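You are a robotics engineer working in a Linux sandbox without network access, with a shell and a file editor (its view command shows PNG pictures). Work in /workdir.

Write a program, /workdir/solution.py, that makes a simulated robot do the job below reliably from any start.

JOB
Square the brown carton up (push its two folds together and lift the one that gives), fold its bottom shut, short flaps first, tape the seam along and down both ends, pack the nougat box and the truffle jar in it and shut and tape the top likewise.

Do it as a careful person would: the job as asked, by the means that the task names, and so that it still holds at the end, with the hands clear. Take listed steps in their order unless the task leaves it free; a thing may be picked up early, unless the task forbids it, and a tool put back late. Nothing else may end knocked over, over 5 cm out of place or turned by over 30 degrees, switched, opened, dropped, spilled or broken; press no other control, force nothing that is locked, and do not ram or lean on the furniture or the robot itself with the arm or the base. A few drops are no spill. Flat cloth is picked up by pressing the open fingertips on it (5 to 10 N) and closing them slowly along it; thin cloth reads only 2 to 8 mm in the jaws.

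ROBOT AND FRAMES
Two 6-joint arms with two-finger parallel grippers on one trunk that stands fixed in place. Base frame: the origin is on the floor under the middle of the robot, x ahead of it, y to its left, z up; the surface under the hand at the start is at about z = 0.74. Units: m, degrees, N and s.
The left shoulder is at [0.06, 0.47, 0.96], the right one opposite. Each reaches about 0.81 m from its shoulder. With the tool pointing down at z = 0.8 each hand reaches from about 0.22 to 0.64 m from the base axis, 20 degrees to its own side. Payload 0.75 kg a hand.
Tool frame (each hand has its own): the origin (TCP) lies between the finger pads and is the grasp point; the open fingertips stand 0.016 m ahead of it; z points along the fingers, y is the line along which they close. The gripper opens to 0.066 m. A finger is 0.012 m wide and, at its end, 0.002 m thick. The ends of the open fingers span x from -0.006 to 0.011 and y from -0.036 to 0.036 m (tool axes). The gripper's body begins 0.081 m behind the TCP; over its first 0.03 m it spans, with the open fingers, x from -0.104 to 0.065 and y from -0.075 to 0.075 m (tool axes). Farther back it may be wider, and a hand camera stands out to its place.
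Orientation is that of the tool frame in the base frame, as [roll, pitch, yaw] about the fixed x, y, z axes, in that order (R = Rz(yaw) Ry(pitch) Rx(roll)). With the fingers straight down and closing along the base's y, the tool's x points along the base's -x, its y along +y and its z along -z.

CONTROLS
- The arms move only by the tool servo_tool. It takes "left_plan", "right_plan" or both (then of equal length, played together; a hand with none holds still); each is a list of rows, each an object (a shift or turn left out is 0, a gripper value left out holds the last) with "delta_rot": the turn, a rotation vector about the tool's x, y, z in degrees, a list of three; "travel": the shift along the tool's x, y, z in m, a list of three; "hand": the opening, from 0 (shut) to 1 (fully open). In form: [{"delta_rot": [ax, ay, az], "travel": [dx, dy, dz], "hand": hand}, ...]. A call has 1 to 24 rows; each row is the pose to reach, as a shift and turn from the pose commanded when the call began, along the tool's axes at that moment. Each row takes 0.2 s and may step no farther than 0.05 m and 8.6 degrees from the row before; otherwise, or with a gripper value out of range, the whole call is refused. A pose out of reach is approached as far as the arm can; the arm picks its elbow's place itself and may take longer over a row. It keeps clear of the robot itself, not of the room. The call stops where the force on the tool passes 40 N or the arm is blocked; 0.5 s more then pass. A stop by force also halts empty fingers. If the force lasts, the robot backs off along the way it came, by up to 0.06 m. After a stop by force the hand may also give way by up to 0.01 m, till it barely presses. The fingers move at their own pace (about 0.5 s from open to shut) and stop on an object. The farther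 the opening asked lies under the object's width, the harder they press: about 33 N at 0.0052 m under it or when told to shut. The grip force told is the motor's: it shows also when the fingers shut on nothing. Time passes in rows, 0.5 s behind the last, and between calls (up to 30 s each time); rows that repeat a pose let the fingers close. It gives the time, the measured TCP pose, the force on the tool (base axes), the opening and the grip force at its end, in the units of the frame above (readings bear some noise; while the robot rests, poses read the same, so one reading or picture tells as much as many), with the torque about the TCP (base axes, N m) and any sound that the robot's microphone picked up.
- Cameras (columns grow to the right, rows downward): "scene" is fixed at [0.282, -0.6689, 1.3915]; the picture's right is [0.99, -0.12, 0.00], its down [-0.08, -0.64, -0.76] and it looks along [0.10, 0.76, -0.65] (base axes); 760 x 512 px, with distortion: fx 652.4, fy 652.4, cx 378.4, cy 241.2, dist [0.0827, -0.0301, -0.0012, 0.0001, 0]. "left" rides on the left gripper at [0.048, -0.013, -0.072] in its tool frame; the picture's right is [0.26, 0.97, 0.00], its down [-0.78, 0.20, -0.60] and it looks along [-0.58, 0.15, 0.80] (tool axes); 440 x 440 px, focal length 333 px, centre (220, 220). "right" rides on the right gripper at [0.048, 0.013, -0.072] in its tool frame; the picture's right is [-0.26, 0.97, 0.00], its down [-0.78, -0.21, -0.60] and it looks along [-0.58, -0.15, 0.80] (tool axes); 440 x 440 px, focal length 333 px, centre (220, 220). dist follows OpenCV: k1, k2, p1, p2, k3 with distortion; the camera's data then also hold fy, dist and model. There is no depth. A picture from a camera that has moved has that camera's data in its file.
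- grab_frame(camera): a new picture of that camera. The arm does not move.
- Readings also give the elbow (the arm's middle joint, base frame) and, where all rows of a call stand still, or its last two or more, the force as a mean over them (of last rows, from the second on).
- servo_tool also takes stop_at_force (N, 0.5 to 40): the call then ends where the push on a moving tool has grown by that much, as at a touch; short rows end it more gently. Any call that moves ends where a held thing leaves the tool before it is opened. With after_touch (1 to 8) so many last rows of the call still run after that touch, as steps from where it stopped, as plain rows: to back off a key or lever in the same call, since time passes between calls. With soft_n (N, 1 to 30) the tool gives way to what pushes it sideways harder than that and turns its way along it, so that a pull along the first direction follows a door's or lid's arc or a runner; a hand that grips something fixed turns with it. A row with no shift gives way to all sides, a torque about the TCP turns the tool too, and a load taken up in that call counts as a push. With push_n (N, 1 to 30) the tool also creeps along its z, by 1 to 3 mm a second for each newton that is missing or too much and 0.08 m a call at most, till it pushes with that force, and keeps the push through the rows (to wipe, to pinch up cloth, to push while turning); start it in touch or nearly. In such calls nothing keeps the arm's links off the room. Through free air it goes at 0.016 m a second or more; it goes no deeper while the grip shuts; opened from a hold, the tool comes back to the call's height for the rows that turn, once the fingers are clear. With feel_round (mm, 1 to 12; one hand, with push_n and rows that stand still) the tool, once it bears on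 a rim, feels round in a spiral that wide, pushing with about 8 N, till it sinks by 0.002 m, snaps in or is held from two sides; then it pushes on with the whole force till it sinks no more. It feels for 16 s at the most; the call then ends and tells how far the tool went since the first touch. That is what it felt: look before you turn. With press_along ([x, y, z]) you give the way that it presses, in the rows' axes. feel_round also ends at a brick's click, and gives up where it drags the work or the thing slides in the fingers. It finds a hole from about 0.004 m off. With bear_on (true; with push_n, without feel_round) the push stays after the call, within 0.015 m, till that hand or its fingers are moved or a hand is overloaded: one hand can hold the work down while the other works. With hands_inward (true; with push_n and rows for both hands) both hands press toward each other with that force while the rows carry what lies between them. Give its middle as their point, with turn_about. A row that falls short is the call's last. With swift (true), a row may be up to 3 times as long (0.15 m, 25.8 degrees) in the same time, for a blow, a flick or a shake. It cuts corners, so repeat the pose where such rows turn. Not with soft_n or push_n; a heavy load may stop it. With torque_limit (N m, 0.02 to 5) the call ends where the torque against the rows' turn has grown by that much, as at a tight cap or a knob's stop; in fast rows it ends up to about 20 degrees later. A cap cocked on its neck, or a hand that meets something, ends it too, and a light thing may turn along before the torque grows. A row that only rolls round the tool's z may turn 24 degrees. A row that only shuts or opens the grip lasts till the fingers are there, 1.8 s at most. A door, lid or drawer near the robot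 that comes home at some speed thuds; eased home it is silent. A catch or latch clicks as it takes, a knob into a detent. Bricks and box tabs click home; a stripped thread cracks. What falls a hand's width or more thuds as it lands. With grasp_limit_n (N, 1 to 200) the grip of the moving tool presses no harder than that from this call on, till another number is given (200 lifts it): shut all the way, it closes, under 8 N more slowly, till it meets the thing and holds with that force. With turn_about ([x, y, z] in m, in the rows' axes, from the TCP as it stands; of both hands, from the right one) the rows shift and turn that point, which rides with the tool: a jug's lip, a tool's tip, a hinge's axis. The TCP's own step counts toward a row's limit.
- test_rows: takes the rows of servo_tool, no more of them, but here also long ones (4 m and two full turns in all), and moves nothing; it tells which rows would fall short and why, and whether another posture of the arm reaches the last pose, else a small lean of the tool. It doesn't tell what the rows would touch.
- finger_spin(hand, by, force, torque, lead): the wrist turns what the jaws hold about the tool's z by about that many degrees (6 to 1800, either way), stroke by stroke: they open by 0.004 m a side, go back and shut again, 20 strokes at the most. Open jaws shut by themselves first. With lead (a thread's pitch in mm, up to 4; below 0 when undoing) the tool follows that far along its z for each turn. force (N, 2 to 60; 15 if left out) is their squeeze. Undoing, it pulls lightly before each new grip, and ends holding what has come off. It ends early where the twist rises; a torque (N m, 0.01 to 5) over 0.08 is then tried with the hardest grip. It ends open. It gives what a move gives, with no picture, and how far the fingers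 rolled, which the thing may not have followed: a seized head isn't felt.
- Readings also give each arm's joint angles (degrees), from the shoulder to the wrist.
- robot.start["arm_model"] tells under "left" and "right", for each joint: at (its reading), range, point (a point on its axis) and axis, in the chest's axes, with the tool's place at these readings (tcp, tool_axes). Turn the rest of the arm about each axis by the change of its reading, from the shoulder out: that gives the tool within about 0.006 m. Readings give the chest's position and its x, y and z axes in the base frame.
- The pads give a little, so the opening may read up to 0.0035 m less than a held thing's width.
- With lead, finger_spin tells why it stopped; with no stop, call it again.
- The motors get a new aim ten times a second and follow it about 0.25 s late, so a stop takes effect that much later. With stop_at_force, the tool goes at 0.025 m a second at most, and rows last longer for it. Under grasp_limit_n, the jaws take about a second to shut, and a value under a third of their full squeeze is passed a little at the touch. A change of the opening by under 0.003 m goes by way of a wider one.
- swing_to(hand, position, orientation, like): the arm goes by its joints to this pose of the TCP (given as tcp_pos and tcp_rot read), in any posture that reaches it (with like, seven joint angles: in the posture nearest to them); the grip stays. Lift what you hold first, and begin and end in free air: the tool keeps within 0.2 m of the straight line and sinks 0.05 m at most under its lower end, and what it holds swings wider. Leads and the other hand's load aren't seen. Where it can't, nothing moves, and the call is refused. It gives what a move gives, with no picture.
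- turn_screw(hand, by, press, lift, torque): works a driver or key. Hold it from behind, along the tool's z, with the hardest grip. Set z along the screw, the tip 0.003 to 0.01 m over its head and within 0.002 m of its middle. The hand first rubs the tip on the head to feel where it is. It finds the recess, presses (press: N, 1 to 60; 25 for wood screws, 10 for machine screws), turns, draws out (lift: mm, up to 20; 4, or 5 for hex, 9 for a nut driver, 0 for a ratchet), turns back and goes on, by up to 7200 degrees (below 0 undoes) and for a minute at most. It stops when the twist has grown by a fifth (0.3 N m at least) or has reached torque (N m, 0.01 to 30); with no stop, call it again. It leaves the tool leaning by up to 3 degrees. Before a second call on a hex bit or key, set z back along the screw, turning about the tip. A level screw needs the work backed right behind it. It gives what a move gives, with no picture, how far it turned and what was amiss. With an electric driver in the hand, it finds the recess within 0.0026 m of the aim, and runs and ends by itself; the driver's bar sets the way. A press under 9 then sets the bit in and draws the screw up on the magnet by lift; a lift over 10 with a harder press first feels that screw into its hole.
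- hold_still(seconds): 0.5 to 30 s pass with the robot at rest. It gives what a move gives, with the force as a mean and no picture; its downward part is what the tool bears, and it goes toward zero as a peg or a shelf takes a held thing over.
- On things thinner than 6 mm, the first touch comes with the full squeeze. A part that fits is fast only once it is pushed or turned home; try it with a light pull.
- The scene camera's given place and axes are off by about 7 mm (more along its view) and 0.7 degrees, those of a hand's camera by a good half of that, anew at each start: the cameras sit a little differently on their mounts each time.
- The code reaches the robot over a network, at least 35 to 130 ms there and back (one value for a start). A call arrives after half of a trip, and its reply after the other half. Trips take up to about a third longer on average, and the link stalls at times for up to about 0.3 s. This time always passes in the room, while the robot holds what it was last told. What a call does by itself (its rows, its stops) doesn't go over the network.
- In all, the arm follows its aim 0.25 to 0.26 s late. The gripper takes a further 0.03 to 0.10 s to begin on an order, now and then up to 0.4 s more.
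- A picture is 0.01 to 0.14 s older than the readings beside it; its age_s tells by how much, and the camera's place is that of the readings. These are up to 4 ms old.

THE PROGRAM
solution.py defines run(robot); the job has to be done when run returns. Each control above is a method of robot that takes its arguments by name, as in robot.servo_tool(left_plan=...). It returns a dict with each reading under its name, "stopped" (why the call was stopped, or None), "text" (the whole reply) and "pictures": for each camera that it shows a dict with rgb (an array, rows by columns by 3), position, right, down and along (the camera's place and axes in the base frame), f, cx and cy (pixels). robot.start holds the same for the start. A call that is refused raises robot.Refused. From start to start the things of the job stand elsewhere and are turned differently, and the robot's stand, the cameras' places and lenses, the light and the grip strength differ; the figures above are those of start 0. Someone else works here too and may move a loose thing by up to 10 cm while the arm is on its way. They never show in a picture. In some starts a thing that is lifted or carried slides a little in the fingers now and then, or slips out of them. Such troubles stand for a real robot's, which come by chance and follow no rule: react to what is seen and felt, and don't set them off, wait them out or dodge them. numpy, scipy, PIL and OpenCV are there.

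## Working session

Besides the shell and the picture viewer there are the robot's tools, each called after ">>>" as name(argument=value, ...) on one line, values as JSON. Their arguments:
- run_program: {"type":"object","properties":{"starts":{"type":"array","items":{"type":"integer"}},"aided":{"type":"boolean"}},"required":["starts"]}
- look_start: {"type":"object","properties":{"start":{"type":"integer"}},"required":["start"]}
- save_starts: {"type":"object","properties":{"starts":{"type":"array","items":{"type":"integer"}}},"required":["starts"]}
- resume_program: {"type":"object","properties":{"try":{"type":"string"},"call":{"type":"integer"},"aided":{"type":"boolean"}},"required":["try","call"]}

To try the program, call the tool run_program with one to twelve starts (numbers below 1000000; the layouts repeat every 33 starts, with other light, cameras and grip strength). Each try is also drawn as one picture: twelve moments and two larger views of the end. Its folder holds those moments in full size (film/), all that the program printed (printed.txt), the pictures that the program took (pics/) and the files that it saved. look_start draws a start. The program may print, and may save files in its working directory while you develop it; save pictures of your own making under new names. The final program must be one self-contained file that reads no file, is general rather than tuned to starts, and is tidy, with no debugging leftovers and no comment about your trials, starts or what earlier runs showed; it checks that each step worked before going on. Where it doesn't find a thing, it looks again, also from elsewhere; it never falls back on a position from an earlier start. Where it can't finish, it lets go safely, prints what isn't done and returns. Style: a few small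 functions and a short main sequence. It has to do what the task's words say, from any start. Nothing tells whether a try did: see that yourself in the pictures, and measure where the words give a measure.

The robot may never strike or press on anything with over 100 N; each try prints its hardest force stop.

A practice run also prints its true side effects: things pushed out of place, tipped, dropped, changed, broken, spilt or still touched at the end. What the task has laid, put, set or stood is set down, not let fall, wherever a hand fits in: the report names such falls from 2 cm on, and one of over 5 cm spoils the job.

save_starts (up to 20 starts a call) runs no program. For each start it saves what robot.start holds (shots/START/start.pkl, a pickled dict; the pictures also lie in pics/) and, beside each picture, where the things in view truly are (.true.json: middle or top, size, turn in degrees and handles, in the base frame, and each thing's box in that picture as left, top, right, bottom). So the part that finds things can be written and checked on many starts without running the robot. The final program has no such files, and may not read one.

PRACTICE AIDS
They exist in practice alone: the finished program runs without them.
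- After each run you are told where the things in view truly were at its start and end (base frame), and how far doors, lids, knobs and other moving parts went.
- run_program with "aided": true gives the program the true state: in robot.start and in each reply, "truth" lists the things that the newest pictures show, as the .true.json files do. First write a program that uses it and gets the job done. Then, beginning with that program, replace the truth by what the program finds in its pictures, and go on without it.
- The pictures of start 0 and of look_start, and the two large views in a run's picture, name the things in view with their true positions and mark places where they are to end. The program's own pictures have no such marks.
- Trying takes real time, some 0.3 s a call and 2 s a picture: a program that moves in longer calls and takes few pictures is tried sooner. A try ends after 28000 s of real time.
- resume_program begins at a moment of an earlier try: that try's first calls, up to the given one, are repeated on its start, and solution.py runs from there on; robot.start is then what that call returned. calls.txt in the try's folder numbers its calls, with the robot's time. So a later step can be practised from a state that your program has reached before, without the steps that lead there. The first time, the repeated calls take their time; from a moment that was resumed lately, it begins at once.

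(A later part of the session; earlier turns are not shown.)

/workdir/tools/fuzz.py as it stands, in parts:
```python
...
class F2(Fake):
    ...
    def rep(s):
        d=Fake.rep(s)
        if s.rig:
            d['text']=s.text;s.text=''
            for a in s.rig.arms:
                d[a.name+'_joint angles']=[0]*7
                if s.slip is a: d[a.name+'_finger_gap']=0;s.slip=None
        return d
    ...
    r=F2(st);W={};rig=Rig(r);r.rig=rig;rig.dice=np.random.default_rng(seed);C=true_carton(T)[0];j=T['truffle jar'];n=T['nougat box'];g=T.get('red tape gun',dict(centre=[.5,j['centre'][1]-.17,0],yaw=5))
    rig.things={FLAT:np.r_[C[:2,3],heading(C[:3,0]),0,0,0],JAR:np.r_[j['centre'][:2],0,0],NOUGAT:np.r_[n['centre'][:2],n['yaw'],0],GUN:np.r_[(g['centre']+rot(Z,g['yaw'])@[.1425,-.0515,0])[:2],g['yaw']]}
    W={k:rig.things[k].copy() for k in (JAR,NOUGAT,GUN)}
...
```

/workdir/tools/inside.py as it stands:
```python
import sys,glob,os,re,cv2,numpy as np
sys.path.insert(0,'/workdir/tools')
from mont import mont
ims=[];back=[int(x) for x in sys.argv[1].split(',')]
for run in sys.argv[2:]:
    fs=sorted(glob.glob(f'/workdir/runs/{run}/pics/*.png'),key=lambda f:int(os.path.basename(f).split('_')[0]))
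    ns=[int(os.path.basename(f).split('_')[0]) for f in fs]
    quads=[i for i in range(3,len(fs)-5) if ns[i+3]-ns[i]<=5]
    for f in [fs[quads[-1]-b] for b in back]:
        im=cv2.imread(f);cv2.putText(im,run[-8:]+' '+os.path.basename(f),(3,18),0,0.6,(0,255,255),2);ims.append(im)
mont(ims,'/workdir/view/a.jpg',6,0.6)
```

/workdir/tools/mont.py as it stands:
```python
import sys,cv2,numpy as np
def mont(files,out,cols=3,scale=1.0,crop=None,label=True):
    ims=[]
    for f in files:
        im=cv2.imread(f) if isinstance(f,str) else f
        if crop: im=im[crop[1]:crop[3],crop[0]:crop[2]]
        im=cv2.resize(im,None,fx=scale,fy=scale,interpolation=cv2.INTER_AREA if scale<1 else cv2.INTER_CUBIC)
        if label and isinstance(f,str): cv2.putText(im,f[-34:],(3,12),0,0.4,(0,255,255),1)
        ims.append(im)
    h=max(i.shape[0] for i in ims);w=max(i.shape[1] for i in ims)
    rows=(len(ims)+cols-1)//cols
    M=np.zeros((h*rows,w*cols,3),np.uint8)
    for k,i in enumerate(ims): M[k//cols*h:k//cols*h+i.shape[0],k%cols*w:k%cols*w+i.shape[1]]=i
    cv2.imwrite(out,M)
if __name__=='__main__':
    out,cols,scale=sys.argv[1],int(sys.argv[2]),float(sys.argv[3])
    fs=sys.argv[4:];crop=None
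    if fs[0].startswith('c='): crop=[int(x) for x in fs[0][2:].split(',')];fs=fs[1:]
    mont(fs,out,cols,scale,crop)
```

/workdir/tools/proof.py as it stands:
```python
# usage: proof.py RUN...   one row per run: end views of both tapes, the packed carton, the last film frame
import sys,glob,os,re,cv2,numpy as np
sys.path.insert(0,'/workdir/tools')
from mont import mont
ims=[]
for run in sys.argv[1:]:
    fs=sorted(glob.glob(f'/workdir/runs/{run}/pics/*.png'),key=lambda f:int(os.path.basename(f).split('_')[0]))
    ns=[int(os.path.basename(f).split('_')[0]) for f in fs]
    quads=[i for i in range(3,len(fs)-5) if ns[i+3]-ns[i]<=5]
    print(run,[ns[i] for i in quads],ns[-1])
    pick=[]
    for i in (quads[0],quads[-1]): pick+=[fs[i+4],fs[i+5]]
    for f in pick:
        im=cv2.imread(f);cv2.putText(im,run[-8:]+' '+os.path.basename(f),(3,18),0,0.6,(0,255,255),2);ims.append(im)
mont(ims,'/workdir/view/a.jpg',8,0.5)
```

View /workdir/view/a.jpg

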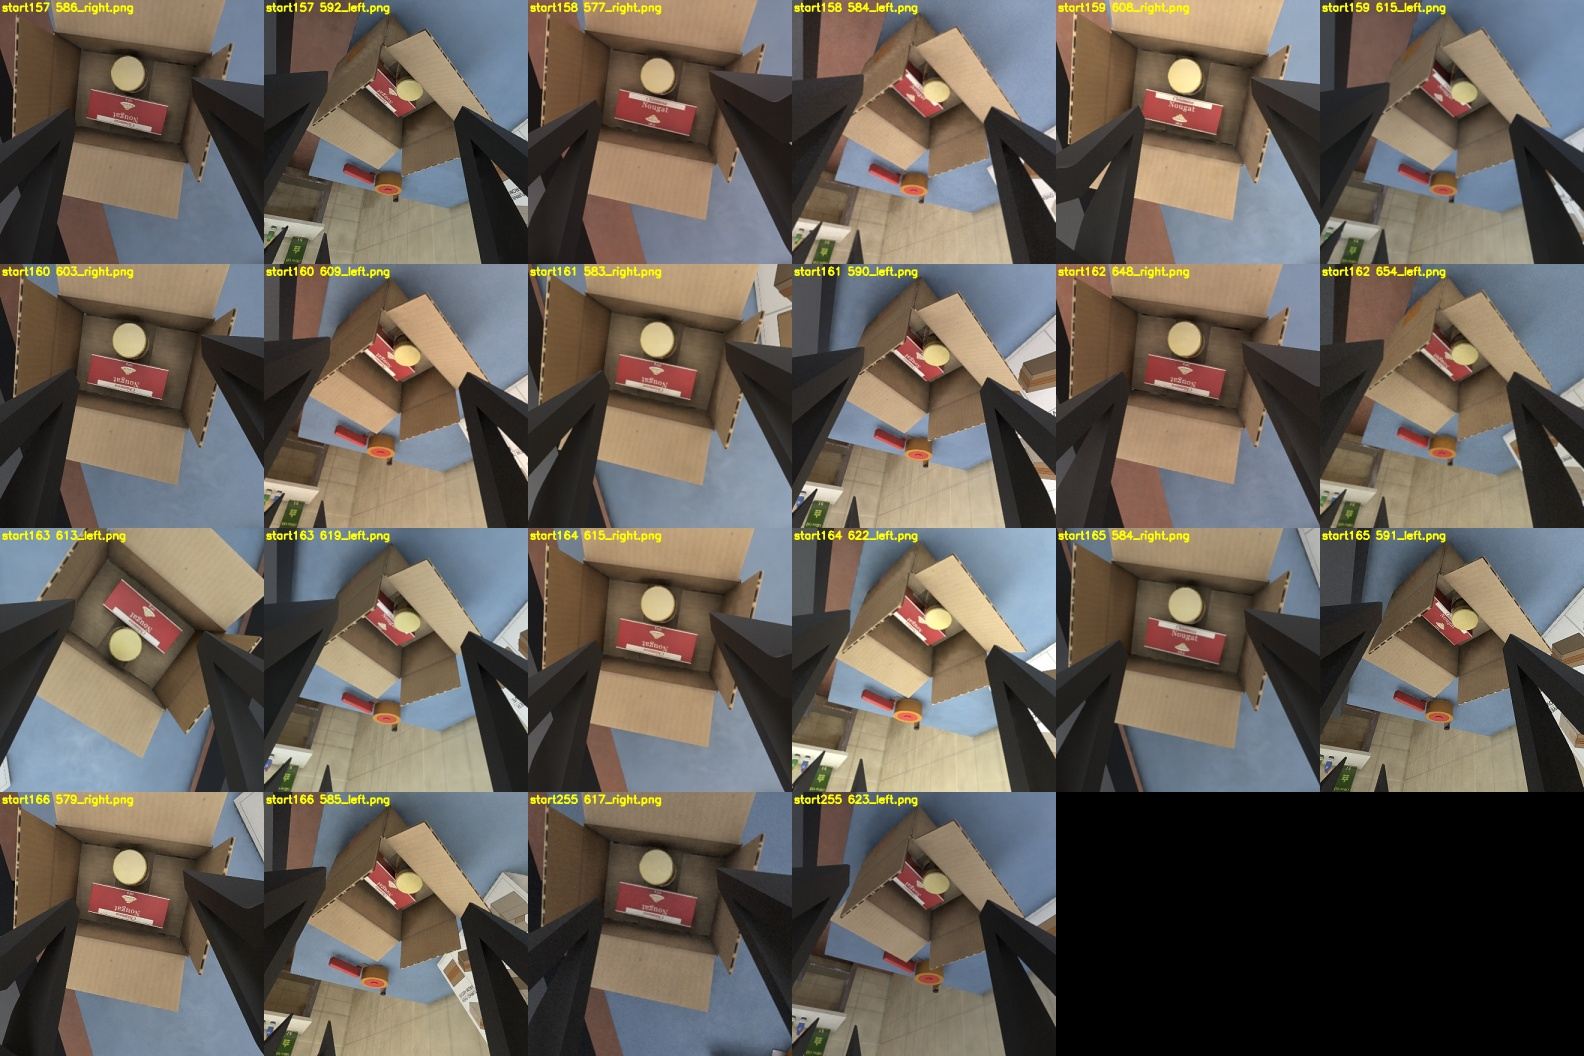

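```bash
cd /workdir && cp solution.py final_v8.py && sed -i "s/d\[a.name+'_joint angles'\]=\[0\]\*7/d[a.name+'_joint angles']=np.insert(a.joints(a.goal),2,0).tolist()/; s/heading(C\[:3,0\]),0,0,0\]/heading(C[:3,0])+360*(seed%3-1),0,0,0]/" tools/fuzz.py && head -12 tools/lib.py | cut -c1-200; (OMP_NUM_THREADS=1 timeout 280 python3 tools/fuzz.py 1000 8 & OMP_NUM_THREADS=1 timeout 280 python3 tools/fuzz.py 1008 8; wait)
```

```text
import glob,pickle,time,sys,os
exec(''.join(open(f).read() for f in sorted(glob.glob('/workdir/part/*.py'))))
_d=open('/workdir/src/dev.py').read();exec(_d[_d.index('def _things'):_d.index('class Spy')])
np.set_printoptions(precision=3,suppress=True,linewidth=200)
sys.path.insert(0,'/workdir/tools');from mont import mont
SH={s.name:s for s in (FLAT,CARTON,NOUGAT,JAR,GUN)}
PAL=np.uint8([[200,120,60],[220,220,220],[150,190,190],[70,130,190],[90,60,150],[0,120,255],[0,255,255],[0,0,255],[0,200,0],[0,0,0]])
def load(run):
    run=glob.glob(f'/workdir/runs/*{run}')[0];L=pickle.load(open(run+'/log.pkl','rb'));G=[e for e in L if e['kind']=='grab_frame']
    P=sorted(glob.glob(run+'/pics/*.png'),key=lambda f:int(os.path.basename(f).split('_')[0]))[-len(G):]
    for e,f in zip(G,P): assert f.endswith(e['cam']+'.png'),(f,e['cam'],len(G),len(P));e['file']=f
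    last=None
1010 ok ['TOUCH put_aside>close_on>mv nougat box -12']
end ['1000', '8']
1015 ok ['moved nougat box to [584 289] 12', 'TOUCH put_aside>close_on>mv nougat box -1']
end ['1008', '8']
```

>>> run_program(starts=[210,167,168,169,170,171,172,173,174,175,176,177])

```text
start 210: the program ran to its end; ended at 1633 s after 696 calls; force stops 0; side effects: none; picture: runs/093_start210/film.png
truly, at the start (base frame, m): brown carton middle [0.445, -0.009, 0.742], turned -93.0 degrees; nougat box middle [0.356, 0.296, 0.757], turned -23.0 degrees; brown carton inside top [0.4, -0.006, 0.813], turned -93.0 degrees; truffle jar middle [0.439, -0.283, 0.776], turned 128.0 degrees; brown carton back bottom flap middle [0.35, -0.143, 0.751], turned to 0.0 degrees (shut 90.0, open 0.0); brown carton back wall middle [0.437, -0.148, 0.751], turned to 178.0 degrees (shut 90.0, open 0.0); brown carton front bottom flap middle [0.358, -0.004, 0.742], turned to 0.0 degrees (shut 90.0, open 0.0); brown carton left bottom flap middle [0.364, 0.026, 0.748], turned to 0.0 degrees (shut 90.0, open 0.0); brown carton back top flap middle [0.523, -0.153, 0.751], turned to 0.0 degrees (shut 90.0, open 0.0); brown carton left wall middle [0.446, 0.021, 0.748], turned to 2.0 degrees (shut 90.0, open 0.0); brown carton front top flap middle [0.531, -0.014, 0.742], turned to 0.0 degrees (shut 90.0, open 0.0); brown carton left top flap middle [0.529, 0.017, 0.748], turned to 0.0 degrees (shut 90.0, open 0.0)
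truly, at the end (base frame, m): brown carton middle [0.349, -0.091, 0.792], turned 158.0 degrees; red tape gun middle [0.539, -0.435, 0.769], turned -5.0 degrees
truly, parts that move: brown carton back bottom flap turns from 90 (shut) to 0 (open) degrees: 0 at the start, -12.7 to 90.4 on the way, 90 at the end; brown carton back wall turns from 90 (shut) to 0 (open) degrees: 178 at the start, 45 to 178 on the way, 90.2 at the end; brown carton front bottom flap turns from 90 (shut) to 0 (open) degrees: 0 at the start, -1.3 to 90.4 on the way, 90 at the end; brown carton left bottom flap turns from 90 (shut) to 0 (open) degrees: 0 at the start, 0 to 138.6 on the way, 89.7 at the end; brown carton back top flap turns from 90 (shut) to 0 (open) degrees: 0 at the start, -106.7 to 90.4 on the way, 90.3 at the end; brown carton left wall turns from 90 (shut) to 0 (open) degrees: 2 at the start, 2 to 135 on the way, 89.8 at the end; brown carton front top flap turns from 90 (shut) to 0 (open) degrees: 0 at the start, -113.1 to 90.4 on the way, 90.3 at the end; brown carton left top flap turns from 90 (shut) to 0 (open) degrees: 0 at the start, 0 to 141.3 on the way, 90 at the end

start 167: the program ran to its end; ended at 1675 s after 715 calls; force stops 0; side effects: none; picture: runs/093_start167/film.png
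truly, at the start (base frame, m): brown carton middle [0.373, 0.005, 0.742], turned -12.0 degrees; nougat box middle [0.422, 0.269, 0.757], turned 134.0 degrees; brown carton inside top [0.364, -0.039, 0.813], turned -12.0 degrees; truffle jar middle [0.295, -0.324, 0.776], turned 114.0 degrees; brown carton left bottom flap middle [0.326, -0.069, 0.748], turned to 0.0 degrees (shut 90.0, open 0.0); brown carton front bottom flap middle [0.355, -0.08, 0.742], turned to 0.0 degrees (shut 90.0, open 0.0); brown carton left top flap middle [0.361, 0.092, 0.748], turned to 0.0 degrees (shut 90.0, open 0.0); brown carton left wall middle [0.344, 0.011, 0.748], turned to 2.0 degrees (shut 90.0, open 0.0); brown carton front top flap middle [0.392, 0.089, 0.742], turned to 0.0 degrees (shut 90.0, open 0.0); brown carton back bottom flap middle [0.492, -0.109, 0.751], turned to 0.0 degrees (shut 90.0, open 0.0); brown carton back wall middle [0.51, -0.025, 0.751], turned to 178.0 degrees (shut 90.0, open 0.0); brown carton back top flap middle [0.528, 0.059, 0.751], turned to 0.0 degrees (shut 90.0, open 0.0)
truly, at the end (base frame, m): brown carton middle [0.345, -0.096, 0.792], turned 158.0 degrees; red tape gun middle [0.442, -0.465, 0.769], turned 5.0 degrees; brown carton front top flap middle [0.359, -0.063, 0.843], turned to 90.3 degrees (shut 90.0, open 0.0)
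truly, parts that move: brown carton left bottom flap turns from 90 (shut) to 0 (open) degrees: 0 at the start, 0 to 138.7 on the way, 89.7 at the end; brown carton front bottom flap turns from 90 (shut) to 0 (open) degrees: 0 at the start, -0.5 to 90.4 on the way, 90 at the end; brown carton left top flap turns from 90 (shut) to 0 (open) degrees: 0 at the start, 0 to 141.3 on the way, 90 at the end; brown carton left wall turns from 90 (shut) to 0 (open) degrees: 2 at the start, 2 to 135 on the way, 89.3 at the end; brown carton front top flap turns from 90 (shut) to 0 (open) degrees: 0 at the start, -112.2 to 90.4 on the way, 90.3 at the end; brown carton back bottom flap turns from 90 (shut) to 0 (open) degrees: 0 at the start, -11.3 to 90.4 on the way, 90 at the end; brown carton back wall turns from 90 (shut) to 0 (open) degrees: 178 at the start, 45 to 178 on the way, 90.7 at the end; brown carton back top flap turns from 90 (shut) to 0 (open) degrees: 0 at the start, -107.9 to 90.4 on the way, 90.3 at the end

start 168: the program ran to its end; ended at 1645 s after 713 calls; force stops 0; side effects: none; picture: runs/093_start168/film.png
truly, at the start (base frame, m): brown carton middle [0.303, 0.164, 0.742], turned -73.0 degrees; nougat box middle [0.391, 0.363, 0.757], turned -78.0 degrees; brown carton inside top [0.26, 0.151, 0.813], turned -73.0 degrees; truffle jar middle [0.403, -0.203, 0.776], turned 168.0 degrees; brown carton back wall middle [0.345, 0.03, 0.751], turned to 178.0 degrees (shut 90.0, open 0.0); brown carton back top flap middle [0.427, 0.056, 0.751], turned to 0.0 degrees (shut 90.0, open 0.0); brown carton back bottom flap middle [0.262, 0.005, 0.751], turned to 0.0 degrees (shut 90.0, open 0.0); brown carton front top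 flap middle [0.385, 0.19, 0.742], turned to 0.0 degrees (shut 90.0, open 0.0); brown carton front bottom flap middle [0.221, 0.138, 0.742], turned to 0.0 degrees (shut 90.0, open 0.0); brown carton left wall middle [0.294, 0.193, 0.748], turned to 2.0 degrees (shut 90.0, open 0.0); brown carton left top flap middle [0.373, 0.217, 0.748], turned to 0.0 degrees (shut 90.0, open 0.0); brown carton left bottom flap middle [0.215, 0.168, 0.748], turned to 0.0 degrees (shut 90.0, open 0.0); leaflet middle [0.691, 0.002, 0.873], turned -77.0 degrees; red tape gun middle [0.5, -0.335, 0.769], turned 0.0 degrees
truly, at the end (base frame, m): brown carton middle [0.346, -0.093, 0.792], turned 158.0 degrees; red tape gun middle [0.501, -0.34, 0.769], turned -2.0 degrees
truly, parts that move: brown carton back wall turns from 90 (shut) to 0 (open) degrees: 178 at the start, 45 to 178 on the way, 90.4 at the end; brown carton back top flap turns from 90 (shut) to 0 (open) degrees: 0 at the start, -107.9 to 90.4 on the way, 90.3 at the end; brown carton back bottom flap turns from 90 (shut) to 0 (open) degrees: 0 at the start, -12.5 to 90.4 on the way, 90 at the end; brown carton front top flap turns from 90 (shut) to 0 (open) degrees: 0 at the start, -112.1 to 90.4 on the way, 90.3 at the end; brown carton front bottom flap turns from 90 (shut) to 0 (open) degrees: 0 at the start, -0.1 to 90.4 on the way, 90 at the end; brown carton left wall turns from 90 (shut) to 0 (open) degrees: 2 at the start, 2 to 135 on the way, 89.6 at the end; brown carton left top flap turns from 90 (shut) to 0 (open) degrees: 0 at the start, 0 to 140.6 on the way, 90 at the end; brown carton left bottom flap turns from 90 (shut) to 0 (open) degrees: 0 at the start, 0 to 138.5 on the way, 89.7 at the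 end
While moving the nougat box aside: the nougat box is no longer where it was.

start 169: the program ran to its end; ended at 1627 s after 718 calls; force stops 0; side effects: none; picture: runs/093_start169/film.png
truly, at the start (base frame, m): nougat box middle [0.369, 0.284, 0.757], turned -163.0 degrees; brown carton inside top [0.262, 0.056, 0.813], turned -66.0 degrees; truffle jar middle [0.334, -0.243, 0.776], turned 74.0 degrees; brown carton back bottom flap middle [0.281, -0.088, 0.751], turned to 0.0 degrees (shut 90.0, open 0.0); brown carton back wall middle [0.36, -0.053, 0.751], turned to 178.0 degrees (shut 90.0, open 0.0); brown carton front bottom flap middle [0.224, 0.039, 0.742], turned to 0.0 degrees (shut 90.0, open 0.0); brown carton left bottom flap middle [0.215, 0.069, 0.748], turned to 0.0 degrees (shut 90.0, open 0.0); brown carton left top flap middle [0.366, 0.136, 0.748], turned to 0.0 degrees (shut 90.0, open 0.0); brown carton left wall middle [0.291, 0.102, 0.748], turned to 2.0 degrees (shut 90.0, open 0.0); brown carton back top flap middle [0.439, -0.018, 0.751], turned to 0.0 degrees (shut 90.0, open 0.0); brown carton front top flap middle [0.382, 0.11, 0.742], turned to 0.0 degrees (shut 90.0, open 0.0)
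truly, at the end (base frame, m): brown carton middle [0.34, -0.095, 0.792], turned 158.0 degrees; red tape gun middle [0.401, -0.412, 0.769], turned 16.0 degrees
truly, parts that move: brown carton back bottom flap turns from 90 (shut) to 0 (open) degrees: 0 at the start, -12.7 to 90.4 on the way, 90 at the end; brown carton back wall turns from 90 (shut) to 0 (open) degrees: 178 at the start, 45 to 178 on the way, 90.7 at the end; brown carton front bottom flap turns from 90 (shut) to 0 (open) degrees: 0 at the start, -2.7 to 90.4 on the way, 90 at the end; brown carton left bottom flap turns from 90 (shut) to 0 (open) degrees: 0 at the start, 0 to 138.2 on the way, 89.7 at the end; brown carton left top flap turns from 90 (shut) to 0 (open) degrees: 0 at the start, 0 to 140.7 on the way, 90 at the end; brown carton left wall turns from 90 (shut) to 0 (open) degrees: 2 at the start, 2 to 135 on the way, 89.3 at the end; brown carton back top flap turns from 90 (shut) to 0 (open) degrees: 0 at the start, -107.3 to 90.4 on the way, 90.3 at the end; brown carton front top flap turns from 90 (shut) to 0 (open) degrees: 0 at the start, -109.6 to 90.4 on the way, 90.3 at the end
While packing the truffle jar: the truffle jar is no longer where it was.

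start 170: the program ran to its end; ended at 1730 s after 735 calls; force stops 0; side effects: none; picture: runs/093_start170/film.png
truly, at the start (base frame, m): brown carton middle [0.366, 0.045, 0.742], turned -56.0 degrees; nougat box middle [0.52, 0.377, 0.757], turned -58.0 degrees; brown carton inside top [0.329, 0.021, 0.813], turned -56.0 degrees; truffle jar middle [0.31, -0.167, 0.776], turned -112.0 degrees; brown carton back bottom flap middle [0.372, -0.119, 0.751], turned to 0.0 degrees (shut 90.0, open 0.0); brown carton front bottom flap middle [0.294, -0.003, 0.742], turned to 0.0 degrees (shut 90.0, open 0.0); brown carton back wall middle [0.444, -0.071, 0.751], turned to 178.0 degrees (shut 90.0, open 0.0); brown carton left bottom flap middle [0.28, 0.025, 0.748], turned to 0.0 degrees (shut 90.0, open 0.0); brown carton left wall middle [0.349, 0.07, 0.748], turned to 2.0 degrees (shut 90.0, open 0.0); brown carton back top flap middle [0.515, -0.023, 0.751], turned to 0.0 degrees (shut 90.0, open 0.0); brown carton front top flap middle [0.437, 0.093, 0.742], turned to 0.0 degrees (shut 90.0, open 0.0); brown carton left top flap middle [0.417, 0.116, 0.748], turned to 0.0 degrees (shut 90.0, open 0.0); red tape gun middle [0.51, -0.329, 0.769], turned 21.0 degrees
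truly, at the end (base frame, m): brown carton middle [0.349, -0.095, 0.792], turned 156.0 degrees; red tape gun middle [0.508, -0.33, 0.769], turned 20.0 degrees
truly, parts that move: brown carton back bottom flap turns from 90 (shut) to 0 (open) degrees: 0 at the start, -12.3 to 90.4 on the way, 90 at the end; brown carton front bottom flap turns from 90 (shut) to 0 (open) degrees: 0 at the start, -1.5 to 90.4 on the way, 90 at the end; brown carton back wall turns from 90 (shut) to 0 (open) degrees: 178 at the start, 45 to 178 on the way, 90.1 at the end; brown carton left bottom flap turns from 90 (shut) to 0 (open) degrees: 0 at the start, -0.5 to 138.9 on the way, 89.7 at the end; brown carton left wall turns from 90 (shut) to 0 (open) degrees: 2 at the start, 2 to 135 on the way, 89.9 at the end; brown carton back top flap turns from 90 (shut) to 0 (open) degrees: 0 at the start, -107.3 to 90.4 on the way, 90.3 at the end; brown carton front top flap turns from 90 (shut) to 0 (open) degrees: 0 at the start, -112.5 to 90.4 on the way, 90.3 at the end; brown carton left top flap turns from 90 (shut) to 0 (open) degrees: 0 at the start, 0 to 141.1 on the way, 90 at the end
While squaring the carton: the fold does not give.

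start 171: the program ran to its end; ended at 1612 s after 692 calls; force stops 0; side effects: none; picture: runs/093_start171/film.png
truly, at the start (base frame, m): brown carton middle [0.432, 0.104, 0.742], turned -75.0 degrees; nougat box middle [0.514, 0.321, 0.757], turned 102.0 degrees; brown carton inside top [0.389, 0.092, 0.813], turned -75.0 degrees; truffle jar middle [0.356, -0.245, 0.776], turned 146.0 degrees; brown carton back bottom flap middle [0.386, -0.054, 0.751], turned to 0.0 degrees (shut 90.0, open 0.0); brown carton right bottom flap middle [0.398, -0.082, 0.744], turned to -0.0 degrees (shut 90.0, open 0.0); brown carton back wall middle [0.47, -0.031, 0.751], turned to 178.0 degrees (shut 90.0, open 0.0); brown carton right wall middle [0.478, -0.06, 0.744], turned to 2.0 degrees (shut 90.0, open 0.0); brown carton front bottom flap middle [0.349, 0.081, 0.742], turned to 0.0 degrees (shut 90.0, open 0.0); brown carton left bottom flap middle [0.345, 0.111, 0.748], turned to 0.0 degrees (shut 90.0, open 0.0); brown carton left wall middle [0.424, 0.133, 0.748], turned to 2.0 degrees (shut 90.0, open 0.0); brown carton back top flap middle [0.553, -0.008, 0.751], turned to 0.0 degrees (shut 90.0, open 0.0); brown carton right top flap middle [0.557, -0.038, 0.744], turned to -0.0 degrees (shut 90.0, open 0.0); brown carton left top flap middle [0.504, 0.155, 0.748], turned to 0.0 degrees (shut 90.0, open 0.0); brown carton front top flap middle [0.515, 0.127, 0.742], turned to 0.0 degrees (shut 90.0, open 0.0); red tape gun middle [0.584, -0.299, 0.769], turned -2.0 degrees
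truly, at the end (base frame, m): brown carton middle [0.348, -0.098, 0.792], turned 158.0 degrees; red tape gun middle [0.587, -0.307, 0.769], turned -4.0 degrees
truly, parts that move: brown carton back bottom flap turns from 90 (shut) to 0 (open) degrees: 0 at the start, -12.8 to 90.4 on the way, 90 at the end; brown carton right bottom flap turns from 90 (shut) to 0 (open) degrees: -0 at the start, -0 to 138.7 on the way, 89.7 at the end; brown carton back wall turns from 90 (shut) to 0 (open) degrees: 178 at the start, 45 to 178 on the way, 90.5 at the end; brown carton right wall turns from 90 (shut) to 0 (open) degrees: 2 at the start, 2 to 135 on the way, 89.5 at the end; brown carton front bottom flap turns from 90 (shut) to 0 (open) degrees: 0 at the start, -1.5 to 90.4 on the way, 90 at the end; brown carton left bottom flap turns from 90 (shut) to 0 (open) degrees: 0 at the start, 0 to 139 on the way, 89.7 at the end; brown carton left wall turns from 90 (shut) to 0 (open) degrees: 2 at the start, 2 to 135 on the way, 89.5 at the end; brown carton back top flap turns from 90 (shut) to 0 (open) degrees: 0 at the start, -105.9 to 90.4 on the way, 90.3 at the end

start 172: the program ran to its end; ended at 1558 s after 687 calls; force stops 0; side effects: none; picture: runs/093_start172/film.png
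truly, at the start (base frame, m): brown carton middle [0.455, -0.03, 0.742], turned -90.0 degrees; nougat box middle [0.426, 0.117, 0.757], turned 6.0 degrees; brown carton inside top [0.41, -0.03, 0.813], turned -90.0 degrees; truffle jar middle [0.402, -0.317, 0.776], turned 110.0 degrees; brown carton left bottom flap middle [0.373, 0.0, 0.748], turned to 0.0 degrees (shut 90.0, open 0.0); brown carton front bottom flap middle [0.369, -0.03, 0.742], turned to 0.0 degrees (shut 90.0, open 0.0); brown carton left wall middle [0.455, 0.0, 0.748], turned to 2.0 degrees (shut 90.0, open 0.0); brown carton back bottom flap middle [0.369, -0.17, 0.751], turned to 0.0 degrees (shut 90.0, open 0.0); brown carton back wall middle [0.455, -0.17, 0.751], turned to 178.0 degrees (shut 90.0, open 0.0); brown carton left top flap middle [0.537, 0.0, 0.748], turned to 0.0 degrees (shut 90.0, open 0.0); brown carton front top flap middle [0.541, -0.03, 0.742], turned to 0.0 degrees (shut 90.0, open 0.0); brown carton back top flap middle [0.541, -0.17, 0.751], turned to 0.0 degrees (shut 90.0, open 0.0); red tape gun middle [0.489, -0.466, 0.769], turned 10.0 degrees
truly, at the end (base frame, m): brown carton middle [0.351, -0.095, 0.792], turned 157.0 degrees; red tape gun middle [0.489, -0.466, 0.769], turned 9.0 degrees
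truly, parts that move: brown carton left bottom flap turns from 90 (shut) to 0 (open) degrees: 0 at the start, 0 to 138.9 on the way, 89.7 at the end; brown carton front bottom flap turns from 90 (shut) to 0 (open) degrees: 0 at the start, -0.5 to 90.4 on the way, 90 at the end; brown carton left wall turns from 90 (shut) to 0 (open) degrees: 2 at the start, 2 to 135 on the way, 89.9 at the end; brown carton back bottom flap turns from 90 (shut) to 0 (open) degrees: 0 at the start, -12.2 to 90.4 on the way, 90 at the end; brown carton back wall turns from 90 (shut) to 0 (open) degrees: 178 at the start, 45 to 178 on the way, 90.1 at the end; brown carton left top flap turns from 90 (shut) to 0 (open) degrees: 0 at the start, 0 to 140.7 on the way, 90 at the end; brown carton front top flap turns from 90 (shut) to 0 (open) degrees: 0 at the start, -108.9 to 90.4 on the way, 90.3 at the end; brown carton back top flap turns from 90 (shut) to 0 (open) degrees: 0 at the start, -107.8 to 90.4 on the way, 90.3 at the end

start 173: the program ran to its end; ended at 1586 s after 689 calls; force stops 0; side effects: none; picture: runs/093_start173/film.png
truly, at the start (base frame, m): brown carton middle [0.408, 0.043, 0.742], turned -89.0 degrees; nougat box middle [0.508, 0.234, 0.757], turned 47.0 degrees; brown carton inside top [0.363, 0.042, 0.813], turned -89.0 degrees; truffle jar middle [0.457, -0.275, 0.776], turned -11.0 degrees; brown carton left wall middle [0.408, 0.073, 0.748], turned to 2.0 degrees (shut 90.0, open 0.0); brown carton left bottom flap middle [0.325, 0.072, 0.748], turned to 0.0 degrees (shut 90.0, open 0.0); brown carton back bottom flap middle [0.323, -0.098, 0.751], turned to 0.0 degrees (shut 90.0, open 0.0); brown carton back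 wall middle [0.409, -0.097, 0.751], turned to 178.0 degrees (shut 90.0, open 0.0); brown carton left top flap middle [0.49, 0.073, 0.748], turned to 0.0 degrees (shut 90.0, open 0.0); brown carton front bottom flap middle [0.322, 0.042, 0.742], turned to 0.0 degrees (shut 90.0, open 0.0); brown carton front top flap middle [0.494, 0.043, 0.742], turned to 0.0 degrees (shut 90.0, open 0.0); brown carton back top flap middle [0.495, -0.097, 0.751], turned to 0.0 degrees (shut 90.0, open 0.0); red tape gun middle [0.489, -0.416, 0.769], turned 10.0 degrees
truly, at the end (base frame, m): brown carton middle [0.352, -0.098, 0.792], turned 158.0 degrees; red tape gun middle [0.492, -0.418, 0.769], turned 10.0 degrees; brown carton front top flap middle [0.365, -0.065, 0.843], turned to 90.3 degrees (shut 90.0, open 0.0)
truly, parts that move: brown carton left wall turns from 90 (shut) to 0 (open) degrees: 2 at the start, 2 to 135 on the way, 89.7 at the end; brown carton left bottom flap turns from 90 (shut) to 0 (open) degrees: 0 at the start, 0 to 138.6 on the way, 89.7 at the end; brown carton back bottom flap turns from 90 (shut) to 0 (open) degrees: 0 at the start, -13 to 90.4 on the way, 90 at the end; brown carton back wall turns from 90 (shut) to 0 (open) degrees: 178 at the start, 45 to 178 on the way, 90.3 at the end; brown carton left top flap turns from 90 (shut) to 0 (open) degrees: 0 at the start, 0 to 141.1 on the way, 90 at the end; brown carton front bottom flap turns from 90 (shut) to 0 (open) degrees: 0 at the start, -0.8 to 90.4 on the way, 90 at the end; brown carton front top flap turns from 90 (shut) to 0 (open) degrees: 0 at the start, -113.3 to 90.4 on the way, 90.3 at the end; brown carton back top flap turns from 90 (shut) to 0 (open) degrees: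 0 at the start, -107.2 to 90.4 on the way, 90.3 at the end

start 174: the program ran to its end; ended at 1553 s after 689 calls; force stops 0; side effects: none; picture: runs/093_start174/film.png
truly, at the start (base frame, m): brown carton middle [0.491, -0.004, 0.742], turned -104.0 degrees; nougat box middle [0.489, 0.26, 0.757], turned 167.0 degrees; brown carton inside top [0.447, 0.007, 0.813], turned -104.0 degrees; truffle jar middle [0.351, -0.26, 0.776], turned -36.0 degrees; brown carton back bottom flap middle [0.374, -0.119, 0.751], turned to 0.0 degrees (shut 90.0, open 0.0); brown carton back wall middle [0.458, -0.14, 0.751], turned to 178.0 degrees (shut 90.0, open 0.0); brown carton left bottom flap middle [0.418, 0.045, 0.748], turned to 0.0 degrees (shut 90.0, open 0.0); brown carton front bottom flap middle [0.407, 0.016, 0.742], turned to 0.0 degrees (shut 90.0, open 0.0); brown carton back top flap middle [0.542, -0.16, 0.751], turned to 0.0 degrees (shut 90.0, open 0.0); brown carton left wall middle [0.498, 0.025, 0.748], turned to 2.0 degrees (shut 90.0, open 0.0); brown carton front top flap middle [0.575, -0.024, 0.742], turned to 0.0 degrees (shut 90.0, open 0.0); brown carton left top flap middle [0.578, 0.006, 0.748], turned to 0.0 degrees (shut 90.0, open 0.0); red tape gun middle [0.5, -0.403, 0.769], turned 12.0 degrees
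truly, at the end (base frame, m): brown carton middle [0.355, -0.101, 0.792], turned 157.0 degrees; red tape gun middle [0.502, -0.409, 0.769], turned 9.0 degrees; brown carton front top flap middle [0.37, -0.068, 0.843], turned to 90.3 degrees (shut 90.0, open 0.0)
truly, parts that move: brown carton back bottom flap turns from 90 (shut) to 0 (open) degrees: 0 at the start, -12.4 to 90.4 on the way, 90 at the end; brown carton back wall turns from 90 (shut) to 0 (open) degrees: 178 at the start, 45 to 178 on the way, 90.1 at the end; brown carton left bottom flap turns from 90 (shut) to 0 (open) degrees: 0 at the start, 0 to 138.6 on the way, 89.7 at the end; brown carton front bottom flap turns from 90 (shut) to 0 (open) degrees: 0 at the start, -0.2 to 90.4 on the way, 90 at the end; brown carton back top flap turns from 90 (shut) to 0 (open) degrees: 0 at the start, -109 to 90.4 on the way, 90.3 at the end; brown carton left wall turns from 90 (shut) to 0 (open) degrees: 2 at the start, 2 to 135 on the way, 89.9 at the end; brown carton front top flap turns from 90 (shut) to 0 (open) degrees: 0 at the start, -110.9 to 90.4 on the way, 90.3 at the end; brown carton left top flap turns from 90 (shut) to 0 (open) degrees: 0 at the start, 0 to 138.7 on the way, 90 at the end

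start 175: the program ran to its end; ended at 1620 s after 706 calls; force stops 0; side effects: none; picture: runs/093_start175/film.png
truly, at the start (base frame, m): brown carton middle [0.436, -0.08, 0.742], turned -59.0 degrees; nougat box middle [0.584, 0.269, 0.757], turned -153.0 degrees; brown carton inside top [0.398, -0.103, 0.813], turned -59.0 degrees; truffle jar middle [0.587, -0.317, 0.776], turned -92.0 degrees; brown carton left bottom flap middle [0.35, -0.096, 0.748], turned to 0.0 degrees (shut 90.0, open 0.0); brown carton left wall middle [0.421, -0.054, 0.748], turned to 2.0 degrees (shut 90.0, open 0.0); brown carton front bottom flap middle [0.362, -0.124, 0.742], turned to 0.0 degrees (shut 90.0, open 0.0); brown carton left top flap middle [0.492, -0.012, 0.748], turned to 0.0 degrees (shut 90.0, open 0.0); brown carton front top flap middle [0.511, -0.036, 0.742], turned to 0.0 degrees (shut 90.0, open 0.0)
truly, at the end (base frame, m): brown carton middle [0.367, -0.091, 0.792], turned 157.0 degrees; red tape gun middle [0.542, -0.488, 0.769], turned 3.0 degrees
truly, parts that move: brown carton left bottom flap turns from 90 (shut) to 0 (open) degrees: 0 at the start, 0 to 138.5 on the way, 89.7 at the end; brown carton left wall turns from 90 (shut) to 0 (open) degrees: 2 at the start, 2 to 135 on the way, 89.7 at the end; brown carton front bottom flap turns from 90 (shut) to 0 (open) degrees: 0 at the start, -1.5 to 90.4 on the way, 90 at the end; brown carton left top flap turns from 90 (shut) to 0 (open) degrees: 0 at the start, 0 to 140.7 on the way, 90 at the end; brown carton front top flap turns from 90 (shut) to 0 (open) degrees: 0 at the start, -109.7 to 90.4 on the way, 90.3 at the end; brown carton back bottom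 flap turns from 90 (shut) to 0 (open) degrees: 0 at the start, -12.5 to 90.4 on the way, 90 at the end; brown carton back wall turns from 90 (shut) to 0 (open) degrees: 178 at the start, 45 to 178 on the way, 90.3 at the end; brown carton back top flap turns from 90 (shut) to 0 (open) degrees: 0 at the start, -111 to 90.4 on the way, 90.3 at the end

start 176: the program ran to its end; ended at 1544 s after 676 calls; force stops 0; side effects: none; picture: runs/093_start176/film.png
truly, at the start (base frame, m): brown carton middle [0.349, 0.027, 0.742], turned -91.0 degrees; nougat box middle [0.409, 0.255, 0.757], turned -92.0 degrees; brown carton inside top [0.304, 0.027, 0.813], turned -91.0 degrees; truffle jar middle [0.293, -0.256, 0.776], turned -81.0 degrees; brown carton left wall middle [0.349, 0.057, 0.748], turned to 2.0 degrees (shut 90.0, open 0.0); brown carton left bottom flap middle [0.266, 0.058, 0.748], turned to 0.0 degrees (shut 90.0, open 0.0); brown carton left top flap middle [0.431, 0.056, 0.748], turned to 0.0 degrees (shut 90.0, open 0.0); brown carton front bottom flap middle [0.262, 0.028, 0.742], turned to 0.0 degrees (shut 90.0, open 0.0); brown carton back bottom flap middle [0.261, -0.112, 0.751], turned to 0.0 degrees (shut 90.0, open 0.0); brown carton back wall middle [0.347, -0.113, 0.751], turned to 178.0 degrees (shut 90.0, open 0.0); brown carton front top flap middle [0.435, 0.026, 0.742], turned to 0.0 degrees (shut 90.0, open 0.0); brown carton back top flap middle [0.434, -0.114, 0.751], turned to 0.0 degrees (shut 90.0, open 0.0); leaflet middle [0.687, 0.053, 0.873], turned -105.0 degrees
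truly, at the end (base frame, m): brown carton middle [0.329, -0.101, 0.792], turned 157.0 degrees; red tape gun middle [0.411, -0.441, 0.769], turned -5.0 degrees; brown carton front top flap middle [0.343, -0.069, 0.843], turned to 90.3 degrees (shut 90.0, open 0.0)
truly, parts that move: brown carton left wall turns from 90 (shut) to 0 (open) degrees: 2 at the start, 2 to 135 on the way, 89.5 at the end; brown carton left bottom flap turns from 90 (shut) to 0 (open) degrees: 0 at the start, 0 to 138.7 on the way, 89.7 at the end; brown carton left top flap turns from 90 (shut) to 0 (open) degrees: 0 at the start, 0 to 140.9 on the way, 90 at the end; brown carton front bottom flap turns from 90 (shut) to 0 (open) degrees: 0 at the start, -0.5 to 90.4 on the way, 90 at the end; brown carton back bottom flap turns from 90 (shut) to 0 (open) degrees: 0 at the start, -12.7 to 90.4 on the way, 90 at the end; brown carton back wall turns from 90 (shut) to 0 (open) degrees: 178 at the start, 45 to 178 on the way, 90.5 at the end; brown carton front top flap turns from 90 (shut) to 0 (open) degrees: 0 at the start, -112.1 to 90.4 on the way, 90.3 at the end; brown carton back top flap turns from 90 (shut) to 0 (open) degrees: 0 at the start, -106 to 90.4 on the way, 90.3 at the end

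start 177: the program ran to its end; ended at 1595 s after 696 calls; force stops 0; side effects: none; picture: runs/093_start177/film.png
truly, at the start (base frame, m): brown carton middle [0.445, -0.009, 0.742], turned -93.0 degrees; nougat box middle [0.356, 0.295, 0.757], turned -23.0 degrees; brown carton inside top [0.4, -0.006, 0.813], turned -93.0 degrees; truffle jar middle [0.439, -0.283, 0.776], turned 128.0 degrees; brown carton back bottom flap middle [0.35, -0.143, 0.751], turned to 0.0 degrees (shut 90.0, open 0.0); brown carton back wall middle [0.436, -0.148, 0.751], turned to 178.0 degrees (shut 90.0, open 0.0); brown carton back top flap middle [0.523, -0.153, 0.751], turned to 0.0 degrees (shut 90.0, open 0.0); brown carton left bottom flap middle [0.364, 0.026, 0.748], turned to 0.0 degrees (shut 90.0, open 0.0); brown carton front bottom flap middle [0.358, -0.004, 0.742], turned to 0.0 degrees (shut 90.0, open 0.0); brown carton left wall middle [0.446, 0.021, 0.748], turned to 2.0 degrees (shut 90.0, open 0.0); brown carton front top flap middle [0.531, -0.014, 0.742], turned to 0.0 degrees (shut 90.0, open 0.0); brown carton left top flap middle [0.529, 0.017, 0.748], turned to 0.0 degrees (shut 90.0, open 0.0); red tape gun middle [0.536, -0.431, 0.769], turned -4.0 degrees
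truly, at the end (base frame, m): brown carton middle [0.349, -0.095, 0.792], turned 158.0 degrees; red tape gun middle [0.54, -0.436, 0.769], turned -5.0 degrees; brown carton front top flap middle [0.363, -0.062, 0.843], turned to 90.3 degrees (shut 90.0, open 0.0)
truly, parts that move: brown carton back bottom flap turns from 90 (shut) to 0 (open) degrees: 0 at the start, -12 to 90.4 on the way, 90 at the end; brown carton back wall turns from 90 (shut) to 0 (open) degrees: 178 at the start, 45 to 178 on the way, 90.2 at the end; brown carton back top flap turns from 90 (shut) to 0 (open) degrees: 0 at the start, -107 to 90.4 on the way, 90.3 at the end; brown carton left bottom flap turns from 90 (shut) to 0 (open) degrees: 0 at the start, 0 to 138.7 on the way, 89.7 at the end; brown carton front bottom flap turns from 90 (shut) to 0 (open) degrees: 0 at the start, -1.5 to 90.4 on the way, 90 at the end; brown carton left wall turns from 90 (shut) to 0 (open) degrees: 2 at the start, 2 to 135 on the way, 89.8 at the end; brown carton front top flap turns from 90 (shut) to 0 (open) degrees: 0 at the start, -112 to 90.4 on the way, 90.3 at the end; brown carton left top flap turns from 90 (shut) to 0 (open) degrees: 0 at the start, 0 to 141.4 on the way, 90 at the end
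```

```bash
cd /workdir && python3 tools/proof.py $(cd runs; ls -d 093_*) >/dev/null && cp view/a.jpg view/proof093.jpg; python3 tools/inside.py 21 $(cd runs; ls -d 093_*) && cp view/a.jpg view/in093.jpg; grep -l "fold does not give" runs/*/printed.txt; grep -n swing_to runs/093_start170/calls.txt | tr '\n' ';'; ls runs/093_start170/pics/*.png | xargs -n1 basename | sort -n | sed -n 45,85p | tr '\n' ' '; ls runs/093_start170/film
```

```text
runs/093_start170/printed.txt
1:1 0.8 s swing_to;2:2 1.7 s swing_to;90:90 176.9 s swing_to;91:91 177.8 s swing_to;212:212 432.6 s swing_to;213:213 433.5 s swing_to;191_left.png 203_left.png 209_left.png 210_right.png 215_left.png 216_right.png 227_left.png 228_right.png 233_left.png 234_right.png 238_left.png 239_right.png 262_left.png 263_right.png 268_left.png 269_right.png 278_left.png 279_right.png 284_left.png 285_right.png 306_left.png 307_right.png 312_left.png 313_right.png 316_right.png 328_left.png 329_right.png 334_left.png 335_right.png 340_left.png 341_right.png 361_left.png 362_right.png 367_left.png 368_right.png 372_left.png 383_left.png 384_right.png 389_left.png 390_right.png 395_left.png 00_0s.png
01_53s.png
02_92s.png
03_154s.png
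04_255s.png
05_395s.png
06_555s.png
07_812s.png
08_957s.png
09_1189s.png
10_1402s.png
11_1730s.png
```

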